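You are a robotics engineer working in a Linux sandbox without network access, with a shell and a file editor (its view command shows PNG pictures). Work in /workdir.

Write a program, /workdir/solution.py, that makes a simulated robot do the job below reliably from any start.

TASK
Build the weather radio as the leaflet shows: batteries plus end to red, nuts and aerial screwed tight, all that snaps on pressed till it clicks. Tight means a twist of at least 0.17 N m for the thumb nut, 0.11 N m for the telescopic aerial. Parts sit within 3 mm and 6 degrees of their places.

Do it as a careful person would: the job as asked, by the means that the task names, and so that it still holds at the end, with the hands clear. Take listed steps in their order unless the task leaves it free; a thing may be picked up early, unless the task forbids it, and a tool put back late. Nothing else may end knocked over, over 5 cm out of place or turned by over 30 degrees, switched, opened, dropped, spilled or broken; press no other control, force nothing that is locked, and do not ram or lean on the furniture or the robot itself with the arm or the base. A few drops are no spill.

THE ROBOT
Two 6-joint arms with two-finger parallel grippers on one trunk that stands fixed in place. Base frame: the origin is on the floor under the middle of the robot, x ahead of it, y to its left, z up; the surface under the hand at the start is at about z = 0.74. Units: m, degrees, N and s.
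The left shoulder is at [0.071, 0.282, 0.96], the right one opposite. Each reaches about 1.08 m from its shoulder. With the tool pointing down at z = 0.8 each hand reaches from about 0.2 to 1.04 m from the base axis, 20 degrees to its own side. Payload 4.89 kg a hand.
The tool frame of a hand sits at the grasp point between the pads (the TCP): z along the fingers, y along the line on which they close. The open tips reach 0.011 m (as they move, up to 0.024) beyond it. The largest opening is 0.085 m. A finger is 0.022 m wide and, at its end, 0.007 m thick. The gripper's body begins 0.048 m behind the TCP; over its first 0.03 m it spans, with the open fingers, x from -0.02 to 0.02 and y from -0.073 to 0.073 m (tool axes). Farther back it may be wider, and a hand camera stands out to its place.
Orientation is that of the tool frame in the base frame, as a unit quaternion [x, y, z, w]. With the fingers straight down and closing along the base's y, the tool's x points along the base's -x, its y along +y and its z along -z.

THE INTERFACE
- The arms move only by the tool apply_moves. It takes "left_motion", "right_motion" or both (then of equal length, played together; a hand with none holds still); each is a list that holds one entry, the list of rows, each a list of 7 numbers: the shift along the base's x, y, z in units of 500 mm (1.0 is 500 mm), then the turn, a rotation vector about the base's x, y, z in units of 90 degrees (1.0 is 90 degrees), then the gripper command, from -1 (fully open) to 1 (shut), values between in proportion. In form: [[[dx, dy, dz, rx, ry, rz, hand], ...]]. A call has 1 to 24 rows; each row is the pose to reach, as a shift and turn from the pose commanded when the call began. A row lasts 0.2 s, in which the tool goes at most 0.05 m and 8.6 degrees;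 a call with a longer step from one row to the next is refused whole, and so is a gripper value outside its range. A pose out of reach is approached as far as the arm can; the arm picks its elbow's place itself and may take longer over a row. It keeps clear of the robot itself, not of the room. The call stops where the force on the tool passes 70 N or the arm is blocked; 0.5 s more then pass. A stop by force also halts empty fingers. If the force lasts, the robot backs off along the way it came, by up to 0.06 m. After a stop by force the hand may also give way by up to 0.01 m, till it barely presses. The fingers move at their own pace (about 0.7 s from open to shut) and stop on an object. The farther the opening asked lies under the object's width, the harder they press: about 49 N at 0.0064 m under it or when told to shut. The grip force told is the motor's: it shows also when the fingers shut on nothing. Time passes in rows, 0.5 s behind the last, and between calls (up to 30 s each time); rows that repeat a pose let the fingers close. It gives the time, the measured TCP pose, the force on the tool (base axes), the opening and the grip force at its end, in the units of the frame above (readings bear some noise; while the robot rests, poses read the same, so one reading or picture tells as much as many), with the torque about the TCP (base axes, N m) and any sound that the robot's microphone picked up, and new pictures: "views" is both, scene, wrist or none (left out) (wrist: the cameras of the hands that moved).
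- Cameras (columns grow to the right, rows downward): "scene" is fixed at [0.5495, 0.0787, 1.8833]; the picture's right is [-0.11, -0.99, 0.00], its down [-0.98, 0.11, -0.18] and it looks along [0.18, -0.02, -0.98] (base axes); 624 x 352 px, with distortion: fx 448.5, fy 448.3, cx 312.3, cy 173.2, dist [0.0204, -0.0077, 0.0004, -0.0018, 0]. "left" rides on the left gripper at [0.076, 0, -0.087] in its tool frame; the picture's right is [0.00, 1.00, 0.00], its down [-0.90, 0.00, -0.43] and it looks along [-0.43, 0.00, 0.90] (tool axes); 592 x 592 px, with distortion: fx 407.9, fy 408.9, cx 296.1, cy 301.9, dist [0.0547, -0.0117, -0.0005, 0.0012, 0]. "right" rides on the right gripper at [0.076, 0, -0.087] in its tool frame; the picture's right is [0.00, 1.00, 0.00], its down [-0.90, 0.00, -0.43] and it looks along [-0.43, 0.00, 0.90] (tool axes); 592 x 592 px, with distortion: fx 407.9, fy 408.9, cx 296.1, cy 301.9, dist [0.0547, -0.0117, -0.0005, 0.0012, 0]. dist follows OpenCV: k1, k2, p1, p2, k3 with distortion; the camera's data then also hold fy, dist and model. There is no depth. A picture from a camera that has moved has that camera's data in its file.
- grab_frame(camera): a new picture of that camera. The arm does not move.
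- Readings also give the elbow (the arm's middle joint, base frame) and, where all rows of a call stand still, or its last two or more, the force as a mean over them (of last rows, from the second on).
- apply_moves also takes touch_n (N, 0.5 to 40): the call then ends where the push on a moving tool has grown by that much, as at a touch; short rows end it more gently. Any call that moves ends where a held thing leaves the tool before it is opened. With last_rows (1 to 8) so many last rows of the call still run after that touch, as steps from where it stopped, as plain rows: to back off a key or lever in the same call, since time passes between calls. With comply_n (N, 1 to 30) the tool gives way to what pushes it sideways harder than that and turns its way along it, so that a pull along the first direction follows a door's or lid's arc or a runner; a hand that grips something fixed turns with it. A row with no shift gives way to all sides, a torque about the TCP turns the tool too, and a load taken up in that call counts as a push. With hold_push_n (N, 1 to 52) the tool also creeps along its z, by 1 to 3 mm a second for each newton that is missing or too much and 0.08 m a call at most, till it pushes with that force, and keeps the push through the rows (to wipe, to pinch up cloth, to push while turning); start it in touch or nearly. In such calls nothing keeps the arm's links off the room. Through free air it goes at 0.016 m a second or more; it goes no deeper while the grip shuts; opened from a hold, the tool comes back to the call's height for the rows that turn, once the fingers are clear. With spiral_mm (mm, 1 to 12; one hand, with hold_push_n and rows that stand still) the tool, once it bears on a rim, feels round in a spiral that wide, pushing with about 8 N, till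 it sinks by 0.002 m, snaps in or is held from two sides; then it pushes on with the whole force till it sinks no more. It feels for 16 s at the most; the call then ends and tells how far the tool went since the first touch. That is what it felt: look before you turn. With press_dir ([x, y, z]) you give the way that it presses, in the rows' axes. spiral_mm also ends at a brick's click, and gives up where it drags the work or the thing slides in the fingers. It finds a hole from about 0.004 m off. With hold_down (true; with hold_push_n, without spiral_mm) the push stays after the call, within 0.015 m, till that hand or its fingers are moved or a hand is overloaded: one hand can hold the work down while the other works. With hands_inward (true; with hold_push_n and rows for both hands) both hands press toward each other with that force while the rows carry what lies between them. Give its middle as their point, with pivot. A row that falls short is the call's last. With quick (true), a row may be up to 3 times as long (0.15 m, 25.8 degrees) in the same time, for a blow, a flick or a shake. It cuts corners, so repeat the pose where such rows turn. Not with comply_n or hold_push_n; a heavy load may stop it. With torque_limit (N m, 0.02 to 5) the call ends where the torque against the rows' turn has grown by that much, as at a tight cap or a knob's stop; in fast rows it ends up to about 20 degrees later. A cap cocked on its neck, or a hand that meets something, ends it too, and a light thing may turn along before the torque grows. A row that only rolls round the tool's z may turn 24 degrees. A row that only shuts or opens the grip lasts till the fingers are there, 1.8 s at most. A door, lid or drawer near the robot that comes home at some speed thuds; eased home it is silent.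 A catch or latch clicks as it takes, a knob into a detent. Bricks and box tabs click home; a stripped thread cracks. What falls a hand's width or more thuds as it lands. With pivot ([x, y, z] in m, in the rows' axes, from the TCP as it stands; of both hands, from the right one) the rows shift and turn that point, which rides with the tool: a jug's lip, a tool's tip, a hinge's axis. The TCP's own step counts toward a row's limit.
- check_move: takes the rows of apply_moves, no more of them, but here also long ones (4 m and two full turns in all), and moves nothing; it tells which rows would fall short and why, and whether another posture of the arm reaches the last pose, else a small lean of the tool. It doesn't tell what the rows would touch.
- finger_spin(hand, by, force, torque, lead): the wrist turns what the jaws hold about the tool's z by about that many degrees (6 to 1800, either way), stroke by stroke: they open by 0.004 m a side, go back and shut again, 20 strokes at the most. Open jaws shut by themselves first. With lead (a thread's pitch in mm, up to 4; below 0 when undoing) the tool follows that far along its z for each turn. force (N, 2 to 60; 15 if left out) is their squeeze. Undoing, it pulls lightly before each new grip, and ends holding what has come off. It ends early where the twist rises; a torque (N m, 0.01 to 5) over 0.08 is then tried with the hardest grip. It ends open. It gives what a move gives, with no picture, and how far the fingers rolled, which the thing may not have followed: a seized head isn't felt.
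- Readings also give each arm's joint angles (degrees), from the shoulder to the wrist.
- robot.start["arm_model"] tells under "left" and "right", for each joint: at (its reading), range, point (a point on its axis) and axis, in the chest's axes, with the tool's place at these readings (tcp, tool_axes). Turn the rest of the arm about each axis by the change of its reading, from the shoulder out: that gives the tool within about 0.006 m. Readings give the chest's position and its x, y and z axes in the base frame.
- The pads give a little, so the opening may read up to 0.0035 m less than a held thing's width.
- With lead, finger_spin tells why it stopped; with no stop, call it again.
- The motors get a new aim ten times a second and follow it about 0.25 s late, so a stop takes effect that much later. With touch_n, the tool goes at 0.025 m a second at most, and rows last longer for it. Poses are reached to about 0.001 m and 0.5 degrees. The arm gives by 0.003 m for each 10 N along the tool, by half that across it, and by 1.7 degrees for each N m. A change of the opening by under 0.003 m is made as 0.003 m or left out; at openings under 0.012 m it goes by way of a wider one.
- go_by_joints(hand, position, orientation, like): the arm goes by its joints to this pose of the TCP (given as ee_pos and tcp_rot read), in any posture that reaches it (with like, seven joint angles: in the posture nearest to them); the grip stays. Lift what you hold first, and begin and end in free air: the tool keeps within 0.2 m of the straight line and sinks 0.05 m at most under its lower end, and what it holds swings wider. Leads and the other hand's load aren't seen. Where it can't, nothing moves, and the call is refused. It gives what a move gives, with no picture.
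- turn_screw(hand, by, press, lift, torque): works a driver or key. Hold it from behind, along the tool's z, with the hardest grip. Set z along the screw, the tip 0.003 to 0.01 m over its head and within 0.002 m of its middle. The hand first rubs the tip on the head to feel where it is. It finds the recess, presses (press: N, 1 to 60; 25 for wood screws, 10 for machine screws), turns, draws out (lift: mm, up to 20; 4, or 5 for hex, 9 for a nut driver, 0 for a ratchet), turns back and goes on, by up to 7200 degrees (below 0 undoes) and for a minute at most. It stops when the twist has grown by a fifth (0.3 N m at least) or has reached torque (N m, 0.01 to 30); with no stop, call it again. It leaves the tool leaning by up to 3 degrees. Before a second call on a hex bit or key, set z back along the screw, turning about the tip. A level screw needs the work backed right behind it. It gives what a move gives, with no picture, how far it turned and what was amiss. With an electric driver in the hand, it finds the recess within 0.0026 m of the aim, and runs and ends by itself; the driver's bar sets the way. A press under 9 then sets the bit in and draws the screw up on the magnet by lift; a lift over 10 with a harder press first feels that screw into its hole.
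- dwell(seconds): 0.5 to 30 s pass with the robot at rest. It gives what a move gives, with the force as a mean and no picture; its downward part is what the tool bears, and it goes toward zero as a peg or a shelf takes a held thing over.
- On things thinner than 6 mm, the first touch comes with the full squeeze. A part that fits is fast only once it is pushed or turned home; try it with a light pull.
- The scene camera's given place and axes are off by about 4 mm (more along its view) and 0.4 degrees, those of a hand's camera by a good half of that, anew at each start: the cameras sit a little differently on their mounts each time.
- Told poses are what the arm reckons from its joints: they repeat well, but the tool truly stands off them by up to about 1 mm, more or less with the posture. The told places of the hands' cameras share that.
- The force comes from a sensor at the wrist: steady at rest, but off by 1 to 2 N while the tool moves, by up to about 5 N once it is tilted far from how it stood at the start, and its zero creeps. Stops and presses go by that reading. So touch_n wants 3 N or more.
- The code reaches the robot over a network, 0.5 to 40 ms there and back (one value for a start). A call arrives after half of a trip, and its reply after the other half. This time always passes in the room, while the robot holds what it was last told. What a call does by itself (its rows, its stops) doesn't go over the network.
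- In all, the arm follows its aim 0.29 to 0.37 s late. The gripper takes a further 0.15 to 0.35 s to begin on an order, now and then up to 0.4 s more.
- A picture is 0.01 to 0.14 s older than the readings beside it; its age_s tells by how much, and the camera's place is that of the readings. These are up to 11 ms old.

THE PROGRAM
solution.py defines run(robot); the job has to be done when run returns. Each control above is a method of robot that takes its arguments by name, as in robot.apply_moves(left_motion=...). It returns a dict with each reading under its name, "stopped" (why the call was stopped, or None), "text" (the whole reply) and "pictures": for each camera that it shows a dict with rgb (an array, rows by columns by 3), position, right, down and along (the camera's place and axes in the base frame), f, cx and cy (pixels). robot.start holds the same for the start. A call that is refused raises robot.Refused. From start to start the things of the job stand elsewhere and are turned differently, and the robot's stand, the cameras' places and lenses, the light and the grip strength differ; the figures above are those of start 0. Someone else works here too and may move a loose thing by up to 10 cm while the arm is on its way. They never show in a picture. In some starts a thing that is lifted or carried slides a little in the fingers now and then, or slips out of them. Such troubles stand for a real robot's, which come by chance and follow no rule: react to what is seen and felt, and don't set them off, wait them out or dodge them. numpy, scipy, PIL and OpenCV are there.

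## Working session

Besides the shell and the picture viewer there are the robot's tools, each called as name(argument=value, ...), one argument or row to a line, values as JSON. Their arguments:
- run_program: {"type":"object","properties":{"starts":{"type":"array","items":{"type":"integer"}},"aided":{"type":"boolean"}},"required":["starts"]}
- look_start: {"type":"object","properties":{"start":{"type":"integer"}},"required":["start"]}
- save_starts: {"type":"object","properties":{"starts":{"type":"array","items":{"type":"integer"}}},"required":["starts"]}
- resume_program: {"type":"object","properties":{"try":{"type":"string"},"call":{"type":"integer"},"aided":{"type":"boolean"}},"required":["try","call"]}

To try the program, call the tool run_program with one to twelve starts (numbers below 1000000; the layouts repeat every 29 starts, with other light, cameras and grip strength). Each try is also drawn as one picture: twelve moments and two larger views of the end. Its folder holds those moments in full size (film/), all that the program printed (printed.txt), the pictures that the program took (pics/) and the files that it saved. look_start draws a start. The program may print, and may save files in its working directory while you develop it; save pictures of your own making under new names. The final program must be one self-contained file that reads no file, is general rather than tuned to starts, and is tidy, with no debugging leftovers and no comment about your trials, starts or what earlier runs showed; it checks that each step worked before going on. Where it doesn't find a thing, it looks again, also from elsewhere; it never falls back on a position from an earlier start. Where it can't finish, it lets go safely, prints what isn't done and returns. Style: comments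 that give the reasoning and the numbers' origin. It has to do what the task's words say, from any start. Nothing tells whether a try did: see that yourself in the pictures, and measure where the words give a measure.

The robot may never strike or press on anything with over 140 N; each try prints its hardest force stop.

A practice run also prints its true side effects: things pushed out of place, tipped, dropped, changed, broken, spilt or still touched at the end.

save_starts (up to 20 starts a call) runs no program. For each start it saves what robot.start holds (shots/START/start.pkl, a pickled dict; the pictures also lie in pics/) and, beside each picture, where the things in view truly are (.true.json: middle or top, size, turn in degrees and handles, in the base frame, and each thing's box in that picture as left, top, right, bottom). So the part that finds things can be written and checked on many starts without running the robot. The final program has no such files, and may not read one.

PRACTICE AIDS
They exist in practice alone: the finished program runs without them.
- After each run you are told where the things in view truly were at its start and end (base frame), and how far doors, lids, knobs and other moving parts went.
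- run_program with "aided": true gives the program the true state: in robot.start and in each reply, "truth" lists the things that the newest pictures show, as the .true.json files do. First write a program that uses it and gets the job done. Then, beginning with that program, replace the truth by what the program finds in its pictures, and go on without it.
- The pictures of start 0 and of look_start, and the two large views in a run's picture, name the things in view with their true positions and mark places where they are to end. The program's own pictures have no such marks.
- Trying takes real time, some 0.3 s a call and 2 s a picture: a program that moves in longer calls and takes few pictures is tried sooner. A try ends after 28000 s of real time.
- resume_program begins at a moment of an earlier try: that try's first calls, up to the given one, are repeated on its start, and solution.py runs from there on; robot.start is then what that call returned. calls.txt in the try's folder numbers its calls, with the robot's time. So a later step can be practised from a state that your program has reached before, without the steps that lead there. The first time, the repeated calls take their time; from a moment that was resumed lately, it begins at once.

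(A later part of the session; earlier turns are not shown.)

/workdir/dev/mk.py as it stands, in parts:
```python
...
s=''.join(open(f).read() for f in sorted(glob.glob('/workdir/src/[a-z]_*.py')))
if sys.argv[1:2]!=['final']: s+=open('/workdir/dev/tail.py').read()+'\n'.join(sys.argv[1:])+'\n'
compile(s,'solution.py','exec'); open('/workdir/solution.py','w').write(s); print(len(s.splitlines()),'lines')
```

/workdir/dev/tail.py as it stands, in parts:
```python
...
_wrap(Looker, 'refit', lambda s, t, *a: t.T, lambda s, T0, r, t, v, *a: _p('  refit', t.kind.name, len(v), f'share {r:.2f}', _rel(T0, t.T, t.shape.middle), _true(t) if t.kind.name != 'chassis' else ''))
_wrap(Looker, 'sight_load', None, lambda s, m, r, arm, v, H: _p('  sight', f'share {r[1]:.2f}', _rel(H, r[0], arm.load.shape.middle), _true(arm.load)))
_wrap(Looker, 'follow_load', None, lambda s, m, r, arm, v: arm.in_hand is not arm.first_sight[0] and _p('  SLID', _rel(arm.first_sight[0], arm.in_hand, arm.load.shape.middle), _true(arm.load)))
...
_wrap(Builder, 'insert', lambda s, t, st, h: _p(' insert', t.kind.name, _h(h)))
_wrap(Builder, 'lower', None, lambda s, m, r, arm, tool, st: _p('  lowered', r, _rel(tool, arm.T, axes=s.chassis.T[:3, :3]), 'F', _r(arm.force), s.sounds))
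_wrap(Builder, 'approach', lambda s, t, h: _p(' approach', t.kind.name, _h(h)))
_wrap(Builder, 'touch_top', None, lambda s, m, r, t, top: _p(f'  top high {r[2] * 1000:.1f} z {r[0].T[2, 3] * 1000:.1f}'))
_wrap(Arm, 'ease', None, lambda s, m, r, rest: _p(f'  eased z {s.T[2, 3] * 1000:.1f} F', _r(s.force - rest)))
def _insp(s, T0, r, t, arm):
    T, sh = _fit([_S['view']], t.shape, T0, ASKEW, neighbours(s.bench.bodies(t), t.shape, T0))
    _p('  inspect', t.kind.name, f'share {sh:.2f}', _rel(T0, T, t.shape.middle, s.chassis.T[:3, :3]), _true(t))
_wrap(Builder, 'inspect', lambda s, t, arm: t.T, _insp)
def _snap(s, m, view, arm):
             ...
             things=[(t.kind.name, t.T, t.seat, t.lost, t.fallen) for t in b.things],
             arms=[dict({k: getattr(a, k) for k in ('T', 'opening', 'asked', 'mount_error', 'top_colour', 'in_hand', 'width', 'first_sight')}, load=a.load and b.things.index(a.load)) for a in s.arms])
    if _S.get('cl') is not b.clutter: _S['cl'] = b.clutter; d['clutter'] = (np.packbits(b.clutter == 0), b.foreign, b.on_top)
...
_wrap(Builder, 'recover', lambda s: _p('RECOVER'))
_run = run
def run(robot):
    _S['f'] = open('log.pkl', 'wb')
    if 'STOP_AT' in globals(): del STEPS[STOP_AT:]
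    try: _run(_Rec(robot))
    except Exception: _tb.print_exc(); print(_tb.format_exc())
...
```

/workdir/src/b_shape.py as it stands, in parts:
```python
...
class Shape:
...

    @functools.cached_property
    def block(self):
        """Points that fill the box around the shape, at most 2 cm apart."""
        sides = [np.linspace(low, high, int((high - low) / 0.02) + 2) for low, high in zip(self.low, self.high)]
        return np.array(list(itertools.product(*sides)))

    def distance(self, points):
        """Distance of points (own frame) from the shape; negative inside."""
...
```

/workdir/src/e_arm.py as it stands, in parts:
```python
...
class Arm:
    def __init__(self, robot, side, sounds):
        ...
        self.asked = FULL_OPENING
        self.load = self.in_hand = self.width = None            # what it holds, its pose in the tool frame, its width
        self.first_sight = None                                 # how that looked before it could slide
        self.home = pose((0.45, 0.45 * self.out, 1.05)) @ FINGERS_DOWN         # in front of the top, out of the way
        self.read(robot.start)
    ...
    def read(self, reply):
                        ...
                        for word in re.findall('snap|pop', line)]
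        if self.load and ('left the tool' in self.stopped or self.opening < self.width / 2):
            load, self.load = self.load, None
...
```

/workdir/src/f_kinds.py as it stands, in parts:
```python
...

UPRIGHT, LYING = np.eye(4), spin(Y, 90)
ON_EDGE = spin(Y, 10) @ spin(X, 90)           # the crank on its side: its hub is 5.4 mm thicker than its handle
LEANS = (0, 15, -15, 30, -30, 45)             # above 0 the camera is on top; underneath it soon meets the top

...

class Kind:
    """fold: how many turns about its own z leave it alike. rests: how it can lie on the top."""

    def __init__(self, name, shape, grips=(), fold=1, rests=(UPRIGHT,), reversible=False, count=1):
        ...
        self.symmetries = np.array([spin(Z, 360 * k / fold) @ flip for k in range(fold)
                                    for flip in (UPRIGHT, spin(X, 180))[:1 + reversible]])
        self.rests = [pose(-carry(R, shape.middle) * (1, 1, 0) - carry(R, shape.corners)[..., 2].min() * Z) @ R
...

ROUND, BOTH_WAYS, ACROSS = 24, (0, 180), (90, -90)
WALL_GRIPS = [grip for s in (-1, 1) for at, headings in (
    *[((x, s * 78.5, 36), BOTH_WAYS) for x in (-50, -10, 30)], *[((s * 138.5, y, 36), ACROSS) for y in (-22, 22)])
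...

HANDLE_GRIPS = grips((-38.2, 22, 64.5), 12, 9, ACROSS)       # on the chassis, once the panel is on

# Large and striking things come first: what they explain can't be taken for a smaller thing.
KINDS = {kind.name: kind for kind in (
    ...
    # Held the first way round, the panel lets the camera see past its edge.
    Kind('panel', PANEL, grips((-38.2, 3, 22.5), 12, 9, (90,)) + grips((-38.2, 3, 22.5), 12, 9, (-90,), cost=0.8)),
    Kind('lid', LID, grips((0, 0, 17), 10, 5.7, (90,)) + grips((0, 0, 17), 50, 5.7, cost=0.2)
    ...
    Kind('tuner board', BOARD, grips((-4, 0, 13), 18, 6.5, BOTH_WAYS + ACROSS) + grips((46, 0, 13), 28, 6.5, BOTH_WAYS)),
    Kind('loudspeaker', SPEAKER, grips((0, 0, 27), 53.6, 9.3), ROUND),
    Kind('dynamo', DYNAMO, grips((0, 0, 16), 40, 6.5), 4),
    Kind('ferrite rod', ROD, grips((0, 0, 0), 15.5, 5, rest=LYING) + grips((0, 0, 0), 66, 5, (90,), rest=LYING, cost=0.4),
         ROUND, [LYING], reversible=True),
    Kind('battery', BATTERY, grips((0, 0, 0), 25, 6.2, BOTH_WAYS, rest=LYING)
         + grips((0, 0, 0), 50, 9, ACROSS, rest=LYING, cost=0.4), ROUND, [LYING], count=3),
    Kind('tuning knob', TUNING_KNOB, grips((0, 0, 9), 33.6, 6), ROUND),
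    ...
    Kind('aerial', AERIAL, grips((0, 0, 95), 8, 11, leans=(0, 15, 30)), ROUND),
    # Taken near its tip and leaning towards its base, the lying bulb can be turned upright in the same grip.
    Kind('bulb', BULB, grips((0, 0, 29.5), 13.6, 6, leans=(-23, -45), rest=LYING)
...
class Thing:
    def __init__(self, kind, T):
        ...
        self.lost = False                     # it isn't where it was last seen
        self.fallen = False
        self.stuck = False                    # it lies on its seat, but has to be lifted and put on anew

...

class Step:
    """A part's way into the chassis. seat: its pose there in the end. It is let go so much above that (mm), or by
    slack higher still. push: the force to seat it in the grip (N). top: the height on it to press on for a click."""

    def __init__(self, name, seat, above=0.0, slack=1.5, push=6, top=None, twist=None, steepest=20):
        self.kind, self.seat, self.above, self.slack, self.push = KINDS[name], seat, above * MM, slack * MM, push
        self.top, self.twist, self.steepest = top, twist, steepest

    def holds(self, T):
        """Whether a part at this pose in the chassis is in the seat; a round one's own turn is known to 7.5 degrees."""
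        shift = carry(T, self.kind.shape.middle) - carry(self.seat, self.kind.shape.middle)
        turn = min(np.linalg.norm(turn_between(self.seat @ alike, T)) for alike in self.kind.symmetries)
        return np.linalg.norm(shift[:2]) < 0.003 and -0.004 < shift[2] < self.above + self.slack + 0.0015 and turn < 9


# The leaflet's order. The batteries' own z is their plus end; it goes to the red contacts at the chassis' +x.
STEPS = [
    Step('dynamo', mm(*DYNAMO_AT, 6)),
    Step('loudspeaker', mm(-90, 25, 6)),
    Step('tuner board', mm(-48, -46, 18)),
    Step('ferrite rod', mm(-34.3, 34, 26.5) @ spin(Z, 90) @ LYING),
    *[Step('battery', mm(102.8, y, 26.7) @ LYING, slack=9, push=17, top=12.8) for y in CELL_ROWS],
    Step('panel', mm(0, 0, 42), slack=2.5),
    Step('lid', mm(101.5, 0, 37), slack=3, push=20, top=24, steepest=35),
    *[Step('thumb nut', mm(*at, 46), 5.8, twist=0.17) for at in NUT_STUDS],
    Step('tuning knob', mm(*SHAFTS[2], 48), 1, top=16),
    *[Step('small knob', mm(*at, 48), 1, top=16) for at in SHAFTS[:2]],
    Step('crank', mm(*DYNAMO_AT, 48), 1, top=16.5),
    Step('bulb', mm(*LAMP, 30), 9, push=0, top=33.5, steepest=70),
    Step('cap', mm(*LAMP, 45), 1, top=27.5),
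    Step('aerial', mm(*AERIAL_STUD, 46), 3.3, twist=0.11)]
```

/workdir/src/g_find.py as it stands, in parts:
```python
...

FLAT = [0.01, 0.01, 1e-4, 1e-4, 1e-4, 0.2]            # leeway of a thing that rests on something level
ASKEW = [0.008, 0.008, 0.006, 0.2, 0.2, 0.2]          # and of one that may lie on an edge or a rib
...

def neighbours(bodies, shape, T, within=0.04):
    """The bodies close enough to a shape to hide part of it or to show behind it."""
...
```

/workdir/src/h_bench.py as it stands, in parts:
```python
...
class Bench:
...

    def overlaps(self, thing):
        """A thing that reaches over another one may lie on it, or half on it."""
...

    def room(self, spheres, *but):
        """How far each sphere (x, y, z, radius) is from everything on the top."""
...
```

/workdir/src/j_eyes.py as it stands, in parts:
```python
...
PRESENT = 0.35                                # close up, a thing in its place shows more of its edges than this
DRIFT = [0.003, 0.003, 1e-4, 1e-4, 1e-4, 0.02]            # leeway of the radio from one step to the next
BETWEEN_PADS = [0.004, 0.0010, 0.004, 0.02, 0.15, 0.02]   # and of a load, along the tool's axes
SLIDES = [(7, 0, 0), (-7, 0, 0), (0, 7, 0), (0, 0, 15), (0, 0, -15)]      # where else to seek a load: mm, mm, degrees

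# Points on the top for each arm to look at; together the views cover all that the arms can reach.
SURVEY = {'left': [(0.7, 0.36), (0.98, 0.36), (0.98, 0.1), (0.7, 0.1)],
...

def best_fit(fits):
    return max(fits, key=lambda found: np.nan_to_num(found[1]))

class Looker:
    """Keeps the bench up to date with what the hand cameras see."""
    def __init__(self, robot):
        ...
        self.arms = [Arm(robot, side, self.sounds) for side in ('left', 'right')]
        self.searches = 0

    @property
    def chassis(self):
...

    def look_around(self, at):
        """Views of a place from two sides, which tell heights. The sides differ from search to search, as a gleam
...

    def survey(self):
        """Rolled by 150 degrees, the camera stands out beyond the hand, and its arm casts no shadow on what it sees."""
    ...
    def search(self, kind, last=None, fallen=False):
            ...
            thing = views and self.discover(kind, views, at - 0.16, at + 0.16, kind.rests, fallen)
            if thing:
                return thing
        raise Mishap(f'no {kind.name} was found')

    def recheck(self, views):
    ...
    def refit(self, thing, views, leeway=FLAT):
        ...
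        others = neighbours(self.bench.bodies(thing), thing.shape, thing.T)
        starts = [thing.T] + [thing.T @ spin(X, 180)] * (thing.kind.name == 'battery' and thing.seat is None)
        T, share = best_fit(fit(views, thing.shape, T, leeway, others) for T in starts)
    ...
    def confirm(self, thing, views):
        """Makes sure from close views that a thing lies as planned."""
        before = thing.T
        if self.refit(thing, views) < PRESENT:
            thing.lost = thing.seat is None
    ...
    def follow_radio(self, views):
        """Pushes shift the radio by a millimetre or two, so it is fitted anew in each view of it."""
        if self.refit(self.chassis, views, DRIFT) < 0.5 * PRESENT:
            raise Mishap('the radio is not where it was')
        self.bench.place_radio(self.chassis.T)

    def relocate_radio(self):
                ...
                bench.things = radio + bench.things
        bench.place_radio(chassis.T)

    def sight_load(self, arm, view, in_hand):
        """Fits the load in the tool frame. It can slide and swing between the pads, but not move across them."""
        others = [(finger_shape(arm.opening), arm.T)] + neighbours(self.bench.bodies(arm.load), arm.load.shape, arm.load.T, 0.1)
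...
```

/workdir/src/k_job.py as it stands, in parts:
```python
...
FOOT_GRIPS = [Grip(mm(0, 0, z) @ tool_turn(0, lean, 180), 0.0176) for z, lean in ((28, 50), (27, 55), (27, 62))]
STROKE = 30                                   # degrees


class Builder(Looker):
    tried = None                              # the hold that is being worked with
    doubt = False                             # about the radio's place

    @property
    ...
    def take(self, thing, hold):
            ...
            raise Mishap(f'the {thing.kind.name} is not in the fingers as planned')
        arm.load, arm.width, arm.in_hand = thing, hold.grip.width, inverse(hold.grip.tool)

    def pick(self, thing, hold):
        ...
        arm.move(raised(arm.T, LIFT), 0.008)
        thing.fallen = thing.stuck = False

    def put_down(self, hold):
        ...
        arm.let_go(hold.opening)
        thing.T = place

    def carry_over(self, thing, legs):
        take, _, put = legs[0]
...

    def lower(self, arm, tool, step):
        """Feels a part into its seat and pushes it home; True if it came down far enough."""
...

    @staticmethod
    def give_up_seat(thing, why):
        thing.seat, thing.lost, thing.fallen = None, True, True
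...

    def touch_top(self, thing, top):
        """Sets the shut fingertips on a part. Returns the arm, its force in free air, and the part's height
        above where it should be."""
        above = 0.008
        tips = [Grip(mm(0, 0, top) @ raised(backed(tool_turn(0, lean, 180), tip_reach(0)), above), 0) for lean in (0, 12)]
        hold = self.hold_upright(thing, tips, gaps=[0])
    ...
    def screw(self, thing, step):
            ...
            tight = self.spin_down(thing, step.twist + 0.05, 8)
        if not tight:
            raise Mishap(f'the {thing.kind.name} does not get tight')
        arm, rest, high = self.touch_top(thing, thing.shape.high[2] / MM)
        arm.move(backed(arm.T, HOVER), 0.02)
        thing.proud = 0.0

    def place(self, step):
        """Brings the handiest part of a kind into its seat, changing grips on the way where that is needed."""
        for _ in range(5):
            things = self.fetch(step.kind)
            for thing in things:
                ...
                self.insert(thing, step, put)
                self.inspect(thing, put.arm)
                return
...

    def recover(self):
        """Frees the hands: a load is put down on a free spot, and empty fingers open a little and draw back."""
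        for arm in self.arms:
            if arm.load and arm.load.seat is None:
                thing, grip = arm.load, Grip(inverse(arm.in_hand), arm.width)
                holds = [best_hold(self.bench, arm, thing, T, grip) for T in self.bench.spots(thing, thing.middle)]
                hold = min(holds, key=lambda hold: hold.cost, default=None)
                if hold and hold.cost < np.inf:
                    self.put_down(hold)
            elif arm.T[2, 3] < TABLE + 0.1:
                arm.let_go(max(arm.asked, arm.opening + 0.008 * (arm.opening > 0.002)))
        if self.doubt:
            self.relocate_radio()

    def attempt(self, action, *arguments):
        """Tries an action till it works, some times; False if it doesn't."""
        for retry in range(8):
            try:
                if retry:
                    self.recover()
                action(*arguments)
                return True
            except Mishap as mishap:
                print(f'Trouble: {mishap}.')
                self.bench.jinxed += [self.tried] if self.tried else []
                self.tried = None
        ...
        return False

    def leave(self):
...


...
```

```bash
cd /workdir/dev; cat > edit2.py <<'E'
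from ed import *
# ---- kinds
between('f_kinds.py',"UPRIGHT, LYING =","LEANS =",'''UPRIGHT, LYING, FLIPPED = np.eye(4), spin(Y, 90), spin(X, 180)
ON_EDGE = {side: spin(Y, 10) @ spin(X, 90 * side) for side in (1, -1)}       # the crank's hub is thicker than its handle
ON_RIM = spin(Y, 62)                          # the loudspeaker, on the edges of its magnet and its rim
''')
sub('f_kinds.py',"class Kind:",'''def tipping(z, width, leans=(52, -38)):
    """Grips that serve a part both on end and on its side, with the middle of the fingertips on its axis at a height
    (mm). The hand leans by 52 degrees with its camera on top, and so by 38 with the camera underneath."""
    return [Grip(backed(mm(0, 0, z) @ tool_turn(0, lean, 180), tip_reach(width * MM)), width * MM) for lean in leans]


class Kind:''')
sub('f_kinds.py','rests: how it can lie on the top."""','rests: how it can lie on the top, the usual way first."""')
sub('f_kinds.py',"for flip in (UPRIGHT, spin(X, 180))[:1 + reversible]])","for flip in (UPRIGHT, FLIPPED)[:1 + reversible]])")
sub('f_kinds.py',"ROUND, BOTH_WAYS, ACROSS = 24, (0, 180), (90, -90)\n",'''def squat(name, shape, z, width, below, count=1):
    """A short round part with a blind hole underneath. It stands upright at first, but can fall any way up.
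    A leaning finger's corner reaches 8.7 mm lower than the middle of its tip."""
    height = shape.high[2] / MM
    ways = grips((0, 0, z), width, below) + tipping(10, width) + tipping(height - 10, width, (142, -128))
    for across, headings, rest in ((width, BOTH_WAYS, LYING), (height, ACROSS, LYING), (width, (0,), FLIPPED)):
        ways += grips((0, 0, height / 2), across, 5, headings, (0, 15), rest, 0.3)
    return Kind(name, shape, ways, ROUND, [UPRIGHT, LYING, FLIPPED], count=count)


''')
sub('f_kinds.py',"LEANS = (0,","ROUND, BOTH_WAYS, ACROSS = 24, (0, 180), (90, -90)\nLEANS = (0,")
sub('f_kinds.py',"\n\nHANDLE_GRIPS = grips((-38.2, 22, 64.5), 12, 9, ACROSS)       #","\nHANDLE_GRIPS = grips((-38, 22, 64.5), 12, 9, ACROSS)         #")
sub('f_kinds.py',"grips((-38.2, 3, 22.5), 12, 9, (90,)) + grips((-38.2, 3, 22.5)","grips((-38, 3, 22.5), 12, 9, (90,)) + grips((-38, 3, 22.5)")
between('f_kinds.py',"    Kind('loudspeaker'","    Kind('ferrite rod'",'''    Kind('loudspeaker', SPEAKER, grips((0, 0, 27), 53.6, 9.3), ROUND, [UPRIGHT, ON_RIM]),
    Kind('dynamo', DYNAMO, grips((0, 0, 16), 40, 6.5) + tipping(10, 40) + grips((0, 0, 12), 40, 3, BOTH_WAYS, (0, 15), LYING),
         4, [UPRIGHT, LYING]),
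''')
between('f_kinds.py',"ROUND, [LYING], count=3),","    # Taken near its tip",'''ROUND, [LYING, UPRIGHT], count=3),
    squat('tuning knob', TUNING_KNOB, 9, 33.6, 6),
    squat('cap', CAP, 17, 29.5, 6),
    Kind('crank', CRANK, grips((0, 0, 9.5), 22, 6, BOTH_WAYS, (0, 15, -15)) + [
        grip for side, rest in ON_EDGE.items()
        for grip in grips((11.2, 1.9 * side, 17), 43.5, 9, ACROSS, rest=rest) + grips((0, 0, 8.2), 16.5, 7, BOTH_WAYS, rest=rest)],
        rests=[*ON_EDGE.values(), UPRIGHT]),
    squat('thumb nut', NUT, 8.5, 24.8, 5.2, count=2),
    squat('small knob', SMALL_KNOB, 9, 22, 6, count=2),
    Kind('aerial', AERIAL, grips((0, 0, 95), 8, 11, leans=(0, 15, 30)) + tipping(15, 17.6)
         + grips((0, 0, 20), 17.6, 5, BOTH_WAYS, (0, 15), LYING), ROUND, [UPRIGHT, LYING]),
''')
between('f_kinds.py',"        self.fallen = False\n","        self.stuck",'''        self.fallen = False                   # it has fallen once, so it may lie anywhere and any way up
''')
between('f_kinds.py',"class Step:",None,'''class Step:
    """A part's way into the chassis. seat: its pose there in the end. It is let go so much above that (mm); if it stops
    higher still by more than slack, it bears on a rim. push: the force to seat it in the grip (N). top: the height on it
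    to press on for a click. twist: how tight to screw it (N m). steepest: how far the hand may lean."""

    def __init__(self, name, seat, above=0.0, slack=1.5, push=6, top=None, twist=None, steepest=20):
        self.kind, self.seat, self.above, self.slack, self.push = KINDS[name], seat, above * MM, slack * MM, push
        self.top, self.twist, self.steepest = top, twist, steepest

    def holds(self, T):
        """Whether a part at this pose in the chassis is in the seat; a round one's own turn is known to 7.5 degrees."""
        shift = carry(T, self.kind.shape.middle) - carry(self.seat, self.kind.shape.middle)
        turn = min(np.linalg.norm(turn_between(self.seat @ alike, T)) for alike in self.kind.symmetries)
        return np.linalg.norm(shift[:2]) < 0.003 and -0.004 < shift[2] < self.above + self.slack + 0.0015 and turn < 9


# The leaflet's order. The batteries' own z is their plus end; it goes to the red contacts at the chassis' +x.
STEPS = [
    Step('dynamo', mm(*DYNAMO_AT, 6)),
    Step('loudspeaker', mm(-90, 25, 6)),
    Step('tuner board', mm(-48, -46, 18)),
    Step('ferrite rod', mm(-34.3, 34, 26.5) @ spin(Z, 90) @ LYING),
    *[Step('battery', mm(102.4, y, 26.7) @ LYING, slack=9, push=17, top=12.8) for y in CELL_ROWS],
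    Step('panel', mm(0, 0, 42), slack=2),
    Step('lid', mm(101.5, 0, 37), 1, push=20, top=24, steepest=35),
    *[Step('thumb nut', mm(*at, 46), 5.8, twist=0.17) for at in NUT_STUDS],
    Step('tuning knob', mm(*SHAFTS[2], 48), 1, top=17),
    *[Step('small knob', mm(*at, 48), 1, top=17) for at in SHAFTS[:2]],
    Step('crank', mm(*DYNAMO_AT, 48), 1, top=17),
    Step('bulb', mm(*LAMP, 30), 9, push=0, top=33.5, steepest=70),
    Step('cap', mm(*LAMP, 45), 1, top=26),
    Step('aerial', mm(*AERIAL_STUD, 46), 3.3, twist=0.11, steepest=55)]
''')
# ---- shape
sub('b_shape.py',"    def distance(self, points):",'''    @functools.cached_property
    def wire(self):
        """Up to 300 points along its edges."""
        rims = self.rims[::len(self.rims) // 300 + 1]
        return self.centre[rims[:, 0].astype(int)] + self.half[rims[:, 0].astype(int)] * rims[:, 1:4]

    def distance(self, points):''')
# ---- find
between('g_find.py',"FLAT = [0.01","def neighbours",'''FLAT = np.array([0.01, 0.01, 1e-4, 1e-4, 1e-4, 0.2])          # leeway of a thing that rests on something level
ASKEW = np.array([0.008, 0.008, 0.006, 0.2, 0.2, 0.2])        # and of one that may lie on an edge or a rib


def best_fit(fits):
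    """Of some (pose, share of the edges found), the best."""
    return max(fits, key=lambda found: np.nan_to_num(found[1]))


def settle(views, bench, kind, T):
    """Fits a thing that isn't on the bench yet as it rests on what is under its middle, or askew if that is uneven.
    More freedom always fits a little better, and must make up for that."""
    shape, reaches = kind.shape, (int(7 + 90 * kind.shape.radius), 8, 5, 3)
    T = raised(T, bench.levels(carry(T, shape.middle[None]))[0] - carry(T, shape.wire)[:, 2].min())
    near = neighbours(bench.bodies(), shape, T)
    fits = [fit(views, shape, T, FLAT, near, reaches, 200)]
    if bench.uneven(Thing(kind, fits[0][0])):
        T, share = fit(views, shape, raised(T, 0.003), ASKEW, near, reaches, 200)
        fits.append((T, 0.92 * share))
    return best_fit(fits)


def find(views, bench, kind, low, high, rests, levels, fallen=False):
    """The likeliest thing of a kind besides those known, and its merit (0 to 1). What has fallen may lie anywhere."""
    allowed = bench.allowed(*bench.things * fallen)
    explained = [view.explained(bench.bodies()) for view in views]
    found = [guess for rest in rests for level in levels
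             for guess in guesses(views, explained, kind, rest, low, high, level, allowed)
             if abs(bench.levels(carry(guess[1], kind.shape.middle[None]))[0] - level) < 0.018]
    best = (0.0, None)
    for merit, T in sorted(found, key=lambda guess: -guess[0])[:8 * len(rests)]:
        if merit > best[0]:
            T, share = settle(views, bench, kind, T)
            if merit * share > best[0] and not bench.taken(carry(T, kind.shape.middle)):
                best = (merit * share, Thing(kind, T))
    return best


''')
between('h_bench.py',"    def overlaps(","    def room(",'''    def levels(self, points, *but):
        """How high it is under points, as seen from far above."""
        eye = points.mean(0) + 30 * Z
        return np.maximum(eye[2] - cast(self.bodies(*but), eye, unit(points - eye))[0], TABLE)

    def uneven(self, thing):
        return np.ptp(self.levels(carry(thing.T, thing.shape.wire), thing)) > 0.002

''')
# ---- arm
sub('e_arm.py',"""        self.load = self.in_hand = self.width = None            # what it holds, its pose in the tool frame, its width
        self.first_sight = None                                 # how that looked before it could slide
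""","""        self.load = self.hold = self.in_hand = None             # what it holds, how it took that, its pose in the tool frame
        self.first_sight = None                                 # how the load looked before it could slide
""")
sub('e_arm.py',"self.opening < self.width / 2","self.opening < self.hold.grip.width / 2")
# ---- eyes
between('j_eyes.py',"DRIFT = [","# Points on the top",'''DRIFT = [0.003, 0.003, 1e-4, 1e-4, 1e-4, 0.02]            # leeway of the radio from one step to the next
GRIPPED = [0.0015, 0.001, 3e-4, 1e-3, 1e-3, 1e-3]         # and, along the tool's axes, of a load that has not been lifted
SLIDES = [(7, 0, 0), (-7, 0, 0), (0, 7, 0), (0, 0, 15), (0, 0, -15)]      # where else to seek a load: mm, mm, degrees

''')
between('j_eyes.py',"def best_fit(","class Looker","")
between('j_eyes.py',"    def look_around(","    def survey(",'''    def look_around(self, at, distance=0.29, rolls=(-80, 80)):
        """Views of a place from several sides, which tell heights. The sides differ from search to search, as a gleam
        can spoil a view."""
        arm, swing = self.arms[int(at[1] < 0)], (0, 40, -40)[self.searches % 3]
        at = np.r_[at[:2], np.clip(at[2], TABLE + 0.01, TABLE + 0.05)]
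        return [view for roll in rolls for view in self.look_at(arm, at, distance, 0, roll + swing)]

''')
sub('j_eyes.py',"""            if thing:
                return thing
        raise Mishap(f'no {kind.name} was found')
""","""            if thing and self.examine(thing, views):
                return thing
        raise Mishap(f'no {kind.name} was found')

    def examine(self, thing, views):
        \"\"\"Tells from close by which way up a thing lies that has just been found; False if it is something else.
        Where two rests look alike, the usual one is the likelier.\"\"\"
        bench, kind = self.bench, thing.kind
        if kind.name == 'chassis':
            return True
        views = views + self.look_around(thing.middle, 0.2, (110, 0, -110))
        bench.things.remove(thing)
        starts = [(thing.T, 0.93)] + [(pose(thing.middle) @ spin(Z, heading) @ rest, 1 if rest is kind.rests[0] else 0.93)
                                      for rest in kind.rests for heading in kind.headings(rest, 30)]
        thing.T, share = best_fit((T, odds * share) for start, odds in starts for T, share in [settle(views, bench, kind, start)])
        if share >= PRESENT:
            bench.things.append(thing)
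        return share >= PRESENT
""")
sub('j_eyes.py',"""        before = thing.T
        if self.refit(thing, views) < PRESENT:""","""        before = thing.T
        if self.refit(thing, views, ASKEW / 3 if thing.seat is None and self.bench.uneven(thing) else FLAT) < PRESENT:""")
sub('j_eyes.py',"[thing.T @ spin(X, 180)]","[thing.T @ FLIPPED]")
sub('j_eyes.py',"""        if self.refit(self.chassis, views, DRIFT) < 0.5 * PRESENT:
            raise""","""        if self.refit(self.chassis, views, DRIFT) < 0.5 * PRESENT:
            self.radio_in_doubt = True
            raise""")
sub('j_eyes.py',"        self.searches = 0\n","        self.searches = 0\n        self.radio_in_doubt = False\n")
sub('j_eyes.py',"""        bench.place_radio(chassis.T)

    def sight""","""        bench.place_radio(chassis.T)
        self.radio_in_doubt = False

    def sight""")
between('j_eyes.py',"    def sight_load(",None,'''    def sight_load(self, arm, view, in_hand, leeway, reaches):
        """Fits the load in the tool frame."""
        others = [(finger_shape(arm.opening), arm.T)] + neighbours(self.bench.bodies(arm.load), arm.load.shape, arm.load.T, 0.1)
        T, share = fit([view], arm.load.shape, arm.T @ in_hand, leeway, others, reaches, axes=arm.T[:3, :3])
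        return inverse(arm.T) @ T, share

    def note_load(self, arm, view):
        """Notes how a load looks before it is lifted. The jaws have centred it, so if it seems to lie to one side,
        the camera's mount is off by that much, up to 1 mm; half of that is mended each time."""
        seen, share = self.sight_load(arm, view, arm.in_hand, GRIPPED, (6, 4, 3))
        aside = carry(seen - arm.in_hand, arm.load.shape.middle)[1]
        mend = -0.5 * np.clip(aside, -MM, MM) * (share > PRESENT)
        arm.mount_error = arm.mount_error @ pose(mend * X)                    # the picture's right is the tool's y
        arm.first_sight = arm.in_hand, pose(mend * Y) @ seen, share

    def follow_load(self, arm, view):
        """Compares the load's pose in the fingers with that seen before the lift; what the fit errs by drops out.
        It can slide and swing between the pads, but not move across them, and the swing of a small part hardly shows.
        One view tells distance badly, so a slide counts only if it shows across the picture."""
        nominal, first, first_share = arm.first_sight
        search = [0.002, 0.001, 0.004, 0.02, min(0.15, 2.5 * arm.load.shape.radius), 0.02], (12, 8, 5, 3, 3)
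        seen, share = self.sight_load(arm, view, first, *search)
        if share < 0.7 * first_share:
            slides = [mm(x, 0, z) @ spin(Y, swing) @ first for x, z, swing in SLIDES]
            seen, share = best_fit([(seen, 1.15 * share)] + [self.sight_load(arm, view, T, *search) for T in slides])
        edges = Outline(view, arm.load.shape, arm.T @ first).points
        shift = view.project(carry(arm.T @ seen, edges)) - view.project(carry(arm.T @ first, edges))
        slid = share > 0.25 and np.linalg.norm(shift, axis=1).sum() > 2.5 * len(edges)
        arm.in_hand = seen @ inverse(first) @ nominal if slid else nominal
        arm.load.T = arm.T @ arm.in_hand
''')
# ---- job
sub('k_job.py',"STROKE = 30                                   # degrees\n","""STROKE = 30                                   # degrees
NUDGES = [(0, 0), (1.2, 0), (-1.2, 0), (0, 1.2), (0, -1.2)]                  # mm; where to try next if a part meets a rim
""")
sub('k_job.py',"    doubt = False                             # about the radio's place\n","")
sub('k_job.py',"""        arm.load, arm.width, arm.in_hand = thing, hold.grip.width, inverse(hold.grip.tool)
""","""        # The arm misses its aim by some tenths of a millimetre. Across the pads the jaws make up for that.
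        miss = inverse(arm.T) @ thing.T @ grasp
        arm.in_hand = pose(miss[:3, 3] * (1, 0, 1)) @ spin(Y, turn_between(UPRIGHT, miss)[1]) @ inverse(hold.grip.tool)
        arm.load, arm.hold = thing, hold._replace(tool=arm.T)
""")
sub('k_job.py',"        thing.fallen = thing.stuck = False\n","")
sub('k_job.py',"""        thing.T = place

""","""        thing.T, thing.stuck = place, False

    def put_aside(self, arm):
        \"\"\"Puts the load on a free spot, or else back where it lay.\"\"\"
        thing = arm.load
        holds = [best_hold(self.bench, arm, thing, T, arm.hold.grip) for T in self.bench.spots(thing, thing.middle)]
        self.put_down(min(holds + [arm.hold._replace(cost=9)], key=lambda hold: hold.cost))

""")
between('k_job.py',"    def lower(","    @staticmethod\n    def give_up_seat",'''    def lower(self, arm, tool, step, feel_round):
        """Feels a part into its seat and pushes it home; True if it came down far enough."""
        def high():
            return arm.T[2, 3] - tool[2, 3]

        def sink(force):
            before = np.inf
            while before - high() > MM and high() > -MM and not self.clicked:
                before = high()
                arm.push(force)

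        arm.move(raised(tool, HOVER))
        rest = arm.force
        if arm.move(raised(tool, 0.016), 0.006, touch_n=6):
            arm.feel(raised(tool, -0.003))
        if step.push:
            sink(6)
            if (feel_round or high() > step.slack) and not self.clicked:
                arm.push(8, spiral_mm=3 + 2 * feel_round)
                sink(step.push)
            elif step.push > 6:
                sink(step.push)
        arm.ease(rest)
        return self.clicked or high() < step.slack + 0.002 * (step.push > 0)

    def insert(self, thing, step, hold):
        """A part that can be pushed finds its seat by feeling round; the bulb is tried at a few places instead."""
        arm, chassis, self.tried = hold.arm, self.chassis, hold
        seat = inverse(chassis.T) @ hold.tool @ inverse(hold.grip.tool)
        for retry, nudge in enumerate(NUDGES[:2] if step.push else NUDGES):
            self.travel(arm, raised(chassis.T @ seat @ inverse(arm.in_hand), HOVER))
            view = self.look(arm)
            self.follow_load(arm, view)
            self.follow_radio([view])
            if self.lower(arm, mm(*nudge, 0) @ chassis.T @ seat @ inverse(arm.in_hand), step, bool(retry or thing.stuck)):
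                arm.let_go(hold.opening)
                thing.seat, thing.proud, thing.stuck = step.seat, step.above * (step.push > 0 and not self.clicked), False
                if not step.push:                         # it drops the rest of the way
                    thing.T = raised(thing.T, -step.above)
                return
            arm.move(raised(arm.T, HOVER), 0.01)
        self.radio_in_doubt = True
        self.put_aside(arm)
        if thing.fallen and len(thing.kind.rests) == 3 and thing.kind.name != 'crank':        # its hole must be on top
            thing.T = thing.T @ pose(2 * thing.shape.middle) @ FLIPPED
        raise Mishap(f'the {thing.kind.name} does not go into its place')

    def inspect(self, thing, step, arm):
        """Checks in a picture that a part has stayed in its seat; presses and screws will tell more by touch."""
        view = self.look(arm)
        T, share = fit([view], thing.shape, thing.T, ASKEW / 2, neighbours(self.bench.bodies(thing), thing.shape, thing.T))
        if share < 0.2 or not (step.top or step.twist or step.holds(inverse(self.chassis.T) @ T)):
            self.give_up_seat(thing, 'is not in its place')
        self.bench.place_radio(self.chassis.T)

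''')
sub('k_job.py',"self.inspect(thing, put.arm)","self.inspect(thing, step, put.arm)")
between('k_job.py',"        if not tight:\n","    def place(",'''        if not tight:
            self.give_up_seat(thing, 'does not get tight')
        thing.proud = 0.0
        self.bench.place_radio(self.chassis.T)
        arm, _, high = self.touch_top(thing, thing.shape.high[2] / MM, 0.012)
        arm.move(backed(arm.T, HOVER), 0.02)
        if high > 0.0025:
            raise Mishap(f'the {thing.kind.name} is tight before it is down')

''')
sub('k_job.py',"""    def touch_top(self, thing, top):
        \"\"\"Sets the shut fingertips on a part. Returns the arm, its force in free air, and the part's height
        above where it should be.\"\"\"
        above = 0.008
""","""    def touch_top(self, thing, top, above=0.008):
        \"\"\"Sets the shut fingertips on a part, feeling their way from so far above. Returns the arm, its force
        in free air, and the part's height above where it should be.\"\"\"
""")
between('k_job.py',"    def recover(",None,'''    def recover(self):
        """Frees the hands: a load is put down, and empty fingers open a little and draw back."""
        for arm in self.arms:
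            if arm.load and arm.load.seat is None:
                self.put_aside(arm)
            elif arm.load or arm.T[2, 3] < TABLE + 0.1:
                arm.let_go(max(arm.asked, arm.opening + 0.008 * (arm.opening > 0.002)))
        if self.radio_in_doubt:
            self.relocate_radio()

    def attempt(self, action, *arguments):
        """Tries an action till it works, some times; False if it doesn't."""
        for retry in range(12):
            try:
                if retry:
                    self.recover()
                action(*arguments)
                return True
            except Mishap as mishap:
                print(f'Trouble: {mishap}.')
                self.bench.jinxed += [self.tried] if self.tried else []
                self.tried = None
        return False

    def leave(self):
        """A load for which no free spot could be reached is lowered onto whatever is under it."""
        for arm in self.arms:
            if arm.load:
                arm.feel(raised(arm.T, TABLE - arm.T[2, 3]))
                arm.let_go(arm.hold.opening)
            self.park(arm)


def run(robot):
    builder, left = Builder(robot), list(STEPS)
    if builder.attempt(builder.take_stock):
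        while left and builder.attempt(builder.work, left[0]):
            left.pop(0)
    if left:
        builder.attempt(builder.recover)
    builder.attempt(builder.leave)
    print('Not done: ' + ', '.join(step.kind.name for step in left) if left else 'The radio is built.')
''')
# ---- dev tail
T='/workdir/dev/tail.py'
sub(T,"lambda s, m, r, arm, v, H: _p('  sight'","lambda s, m, r, arm, v, H, *a: _p('  sight'")
sub(T,"lambda s, m, r, arm, tool, st: _p('  lowered'","lambda s, m, r, arm, tool, st, fr: _p('  lowered'")
sub(T,"lambda s, m, r, t, top: _p(f'  top","lambda s, m, r, t, *a: _p(f'  top")
sub(T,"def _insp(s, T0, r, t, arm):","def _insp(s, T0, r, t, st, arm):")
sub(T,"T0, ASKEW, nei","T0, ASKEW / 2, nei")
sub(T,"lambda s, t, arm: t.T, _insp)","lambda s, t, st, arm: t.T, _insp)\n_wrap(Looker, 'examine', None, lambda s, m, r, t, v: _p('  examined', t.kind.name, r, _r(t.middle, 3), 'up', _r(t.T[2, :3], 2), _true(t)))")
sub(T,"'in_hand', 'width', 'first_sight')}, load=a.load and b.things.index(a.load))","'in_hand', 'first_sight')}, hold=a.hold and a.hold._replace(arm=None, grip=tuple(a.hold.grip))[:], load=b.things.index(a.load) if a.load in b.things else None)")
E
python edit2.py; python mk.py; sed -n 20,30p R.py
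```

```text
1915 lines
    if b.low is None: s2=next(x for x in S if x['low'] is not None); b.low,b.high=s2['low'],s2['high']
    c=[x['clutter'] for x in S[:i+1] if 'clutter' in x][-1]
    b.foreign,b.on_top=c[1],c[2]
    if clutter: b.clutter=ndimage.distance_transform_edt(np.unpackbits(c[0])[:b.clutter.size].reshape(b.clutter.shape)==0)*b.grid.cell; b.carved=True
    for name,T,seat,lost,fallen in s['things']:
        t=Thing(KINDS[name],T); t.seat,t.lost,t.fallen=seat,lost,fallen; b.things.append(t)
        if seat is not None and name!='chassis': t.seat=min((st.seat for st in STEPS),key=lambda x:np.abs(x-seat).sum())
    if s['solids'] is not None and len(s['solids'])!=len(CHASSIS.solids):
        B.chassis.shape=CHASSIS.joined(PANEL,STEPS[7].seat[:3,3])
        if not b.one('lid'): B.chassis.shape=B.chassis.shape.joined(LID,STEPS[8].seat[:3,3])
    for a,x in zip(B.arms,s['arms']):
```

```bash
cd /workdir/dev; cat > edit3.py <<'E'
from ed import *
T='/workdir/dev/tail.py'
sub(T,"_run = run\n",'''import random as _rd
_rng = _rd.Random(1)
def _drop(s, arm, why):
    t = arm.load; arm.load = None; t.lost = t.fallen = True; _p('  SABOTAGE', why, t.kind.name)
    return t
def _sab_pick(s, m, r, t, hold):
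    arm = hold.arm
    if getattr(t, 'mode', None) is None:
        t.mode = _rng.choice(globals().get('MODES', ['tilt', 'tilt', 'move', 'hover', 'flip'])) if _rng.random() < globals().get('SAB', 0) and t.kind.name in globals().get('ONLY', KINDS) else ''
        if t.mode == 'flip' and not (len(t.kind.rests) == 3 and t.kind.name != 'crank'): t.mode = 'tilt'
    mode = t.mode
    if mode in ('tilt', 'move'):
        t.mode = ''
        if mode == 'tilt' and t.shape.radius < 0.07:
            for a in _rng.sample([50, 40, -35, -25], 4):
                G = raised(arm.T, 0.012) @ spin(Y, a)
                if arm.reaches(G) and angle(G[:3, 2], -Z) < 55 and s.bench.room(arm.spheres(G, 0.06), t).min() > 0.005: arm.move(G); break
            _drop(s, arm, mode); arm.set_fingers(arm.opening + 0.012); arm.follow([arm.T] * 3)
        else:
            d = unit((s.chassis.middle - t.middle) * (1, 1, 0)) * 0.012 + 0.008 * Z
            _drop(s, arm, mode); arm.asked = arm.opening + 0.012; arm.follow([pose(d * k) @ arm.T for k in range(1, 5)])
        raise Mishap(f'the {t.kind.name} was dropped on purpose')
_wrap(Builder, 'pick', None, _sab_pick)
def _sab_lower(s, arm, tool, st, fr):
    t = arm.load
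    if getattr(t, 'mode', '') == 'hover':
        t.mode = ''; G = pose((_rng.uniform(-.03, .03), _rng.uniform(-.03, .03), 0.005)) @ arm.T
        if s.bench.room(arm.spheres(G, arm.opening + .012), t).min() > 0.004: arm.move(G)
        _drop(s, arm, 'hover'); arm.set_fingers(arm.opening + 0.012); arm.follow([arm.T] * 3)
        raise Mishap(f'the {t.kind.name} was dropped on purpose')
_wrap(Builder, 'lower', _sab_lower)
def _sab_insert(s, t, st, hold):
    if getattr(t, 'mode', '') == 'flip':
        t.mode = ''; _p('  SABOTAGE flip', t.kind.name); s.put_aside(hold.arm)
        for _ in range(4):
            sp = s.bench.spots(t, t.middle); legs = plan(s.bench, s.arms, t, [T for T in sp if T[2, 2] < -0.9], sp)
            if t.T[2, 2] < -0.9 or not legs: break
            s.carry_over(t, legs)
        t.lost = t.fallen = True
        raise Mishap(f'the {t.kind.name} was flipped on purpose')
_wrap(Builder, 'insert', _sab_insert)
_run = run
def _skipping(robot):
    b = Builder(robot); bad = []
    if b.attempt(b.take_stock):
        for st in STEPS:
            if not b.attempt(b.work, st):
                bad.append(st.kind.name); b.attempt(b.recover); b.sounds.clear()
                b.bench.things = [t for t in b.bench.things if not t.lost]
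                if STEPS.index(st) < 9: break
    b.attempt(b.leave); print('Not done:', bad)
''')
sub(T,"    try: _run(_Rec(robot))","    _rng.seed(str(robot.start['left_ee_pos']) + str(robot.start['pictures']['left']['f']))\n    try: (_skipping if 'SAB' in globals() else _run)(_Rec(robot))")
E
python edit3.py; python mk.py SAB=0.3; cat > S.sh <<'E'
#!/bin/bash
# S.sh start... : one-line-per-event summary of the latest run of each start
for s in "$@"; do f=$(ls -d /workdir/runs/*_start$s | tail -1)/dev.txt; echo "== $s $(tail -1 $f)"; grep "Trouble\|SABOT\|examined\|Error\|Not done\|SLID" $f | sed 's/ TRUE-me/ T/; s/ yaw.*tilt/ t/; s/ z \[.*//; s/Trouble: the/!/; s/-0\.0\b/0/g; s/\b0\.0\b/0/g; s/  */ /g' | grep -v "on purpose" | cut -c1-${W:-110}; done
E
chmod +x S.sh
```

```text
1966 lines
```

run_program(
  starts=[99,104,109],
  aided=true,
)

```text
start 99: the program ran to its end; ended at 236 s after 83 calls; force stops 0; side effects: none; picture: runs/024_start99/film.png
truly, at the start (base frame, m): radio chassis middle [0.815, -0.005, 0.769], turned -90.0 degrees; loudspeaker middle [0.747, -0.384, 0.756], turned 178.0 degrees; dynamo middle [0.96, -0.095, 0.766], turned 16.0 degrees; tuner board middle [0.721, 0.329, 0.76], turned 147.0 degrees; radio panel middle [0.895, 0.331, 0.754], turned 82.0 degrees; ferrite rod middle [0.651, -0.402, 0.748], turned -39.0 degrees; radio battery middle [0.918, -0.437, 0.753], turned 64.0 degrees; radio battery middle [0.95, 0.043, 0.753], turned 33.0 degrees; radio battery middle [0.73, -0.236, 0.753], turned -132.0 degrees; battery lid middle [0.998, -0.275, 0.752], turned 25.0 degrees; thumb nut middle [0.654, -0.073, 0.748], turned 119.0 degrees; thumb nut middle [0.721, 0.178, 0.748], turned 77.0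 degrees; telescopic aerial middle [0.651, -0.31, 0.815], turned -91.0 degrees; small knob middle [0.653, 0.136, 0.749], turned 43.0 degrees; small knob middle [0.656, -0.013, 0.749], turned 33.0 degrees; tuning knob middle [0.698, 0.08, 0.749], turned 72.0 degrees
truly, at the end (base frame, m): radio chassis middle [0.815, -0.005, 0.769], turned -90.0 degrees; loudspeaker middle [0.747, -0.384, 0.756], turned 178.0 degrees; dynamo middle [0.96, -0.095, 0.766], turned 16.0 degrees; tuner board middle [0.721, 0.329, 0.76], turned 147.0 degrees; radio panel middle [0.895, 0.331, 0.754], turned 82.0 degrees; ferrite rod middle [0.651, -0.402, 0.748], turned -39.0 degrees; radio battery middle [0.918, -0.437, 0.753], turned 64.0 degrees; radio battery middle [0.95, 0.043, 0.753], turned 33.0 degrees; radio battery middle [0.73, -0.236, 0.753], turned -132.0 degrees; battery lid middle [0.998, -0.275, 0.752], turned 25.0 degrees; thumb nut middle [0.721, 0.178, 0.748], turned 77.0 degrees; telescopic aerial middle [0.651, -0.31, 0.815], turned -91.0 degrees; small knob middle [0.653, 0.136, 0.749], turned 43.0 degrees; small knob middle [0.656, -0.013, 0.749], turned 33.0 degrees; tuning knob middle [0.698, 0.08, 0.749], turned 72.0 degrees; winding crank middle [0.948, 0.139, 0.749], turned -176.0 degrees
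Not done: ['dynamo']

start 104: the program ran to its end; ended at 165 s after 65 calls; force stops 0; side effects: none; picture: runs/024_start104/film.png
truly, at the start (base frame, m): radio chassis middle [0.858, -0.089, 0.769], turned -88.0 degrees; loudspeaker middle [0.701, -0.19, 0.756], turned 73.0 degrees; dynamo middle [0.89, -0.52, 0.766], turned 0.0 degrees; tuner board middle [0.755, 0.184, 0.76], turned -91.0 degrees; radio panel middle [0.947, 0.239, 0.754], turned 11.0 degrees; ferrite rod middle [0.729, -0.102, 0.748], turned -129.0 degrees; radio battery middle [1.015, -0.27, 0.753], turned -110.0 degrees; radio battery middle [1.033, -0.157, 0.753], turned 127.0 degrees; radio battery middle [1.014, -0.383, 0.753], turned -89.0 degrees; battery lid middle [1.073, -0.414, 0.752], turned 10.0 degrees; thumb nut middle [0.704, -0.074, 0.748], turned 136.0 degrees; thumb nut middle [0.782, -0.477, 0.748], turned -12.0 degrees; telescopic aerial middle [0.758, -0.383, 0.815], turned -89.0 degrees; small knob middle [0.688, 0.119, 0.749], turned 162.0 degrees; small knob middle [0.666, 0.2, 0.749], turned 23.0 degrees; tuning knob middle [0.73, 0.047, 0.749], turned 117.0 degrees
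truly, at the end (base frame, m): radio chassis middle [0.858, -0.089, 0.769], turned -88.0 degrees; loudspeaker middle [0.701, -0.19, 0.756], turned 73.0 degrees; dynamo middle [0.89, -0.52, 0.766], turned 0.0 degrees; tuner board middle [0.755, 0.184, 0.76], turned -91.0 degrees; radio panel middle [0.947, 0.239, 0.754], turned 11.0 degrees; ferrite rod middle [0.729, -0.102, 0.748], turned -129.0 degrees; radio battery middle [1.015, -0.27, 0.753], turned -110.0 degrees; radio battery middle [1.033, -0.157, 0.753], turned 127.0 degrees; radio battery middle [1.014, -0.383, 0.753], turned -89.0 degrees; battery lid middle [1.073, -0.414, 0.752], turned 10.0 degrees; thumb nut middle [0.704, -0.074, 0.748], turned 136.0 degrees; thumb nut middle [0.782, -0.477, 0.748], turned -12.0 degrees; telescopic aerial middle [0.758, -0.383, 0.815], turned -89.0 degrees; small knob middle [0.688, 0.119, 0.749], turned 162.0 degrees; small knob middle [0.666, 0.2, 0.749], turned 23.0 degrees; tuning knob middle [0.669, 0.063, 0.749], turned 112.0 degrees
Not done: ['dynamo']

start 109: the program ran to its end; ended at 215 s after 74 calls; force stops 0; side effects: none; picture: runs/024_start109/film.png
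truly, at the start (base frame, m): radio chassis middle [0.868, 0.085, 0.769], turned -89.0 degrees; loudspeaker middle [0.815, -0.344, 0.756], turned 58.0 degrees; dynamo middle [0.697, -0.288, 0.766], turned -17.0 degrees; tuner board middle [0.74, 0.196, 0.76], turned 84.0 degrees; radio panel middle [0.929, 0.411, 0.754], turned -154.0 degrees; ferrite rod middle [0.657, 0.089, 0.748], turned -112.0 degrees; radio battery middle [0.794, -0.116, 0.753], turned -86.0 degrees; radio battery middle [1.011, -0.021, 0.753], turned 19.0 degrees; radio battery middle [0.796, -0.227, 0.753], turned -143.0 degrees; battery lid middle [1.099, -0.213, 0.752], turned -113.0 degrees; thumb nut middle [0.727, 0.34, 0.748], turned -65.0 degrees; thumb nut middle [0.711, 0.062, 0.748], turned -16.0 degrees; telescopic aerial middle [0.692, -0.212, 0.815], turned -95.0 degrees; small knob middle [1.028, 0.182, 0.749], turned -151.0 degrees; small knob middle [0.983, 0.078, 0.749], turned 22.0 degrees; tuning knob middle [0.707, 0.003, 0.749], turned -6.0 degrees
truly, at the end (base frame, m): radio chassis middle [0.868, 0.085, 0.769], turned -89.0 degrees; loudspeaker middle [0.815, -0.344, 0.756], turned 58.0 degrees; dynamo middle [0.697, -0.288, 0.766], turned -17.0 degrees; tuner board middle [0.743, 0.226, 0.76], turned 84.0 degrees; radio panel middle [0.929, 0.411, 0.754], turned -154.0 degrees; ferrite rod middle [0.657, 0.089, 0.748], turned -112.0 degrees; radio battery middle [0.794, -0.116, 0.753], turned -86.0 degrees; radio battery middle [1.011, -0.021, 0.753], turned 19.0 degrees; radio battery middle [0.796, -0.227, 0.753], turned -143.0 degrees; battery lid middle [1.099, -0.213, 0.752], turned -113.0 degrees; thumb nut middle [0.727, 0.34, 0.748], turned -65.0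 degrees; thumb nut middle [0.711, 0.062, 0.748], turned -16.0 degrees; telescopic aerial middle [0.692, -0.212, 0.815], turned -95.0 degrees; small knob middle [1.028, 0.182, 0.749], turned -151.0 degrees; small knob middle [0.983, 0.078, 0.749], turned 22.0 degrees; tuning knob middle [0.707, 0.003, 0.749], turned -6.0 degrees
Not done: ['dynamo']
```

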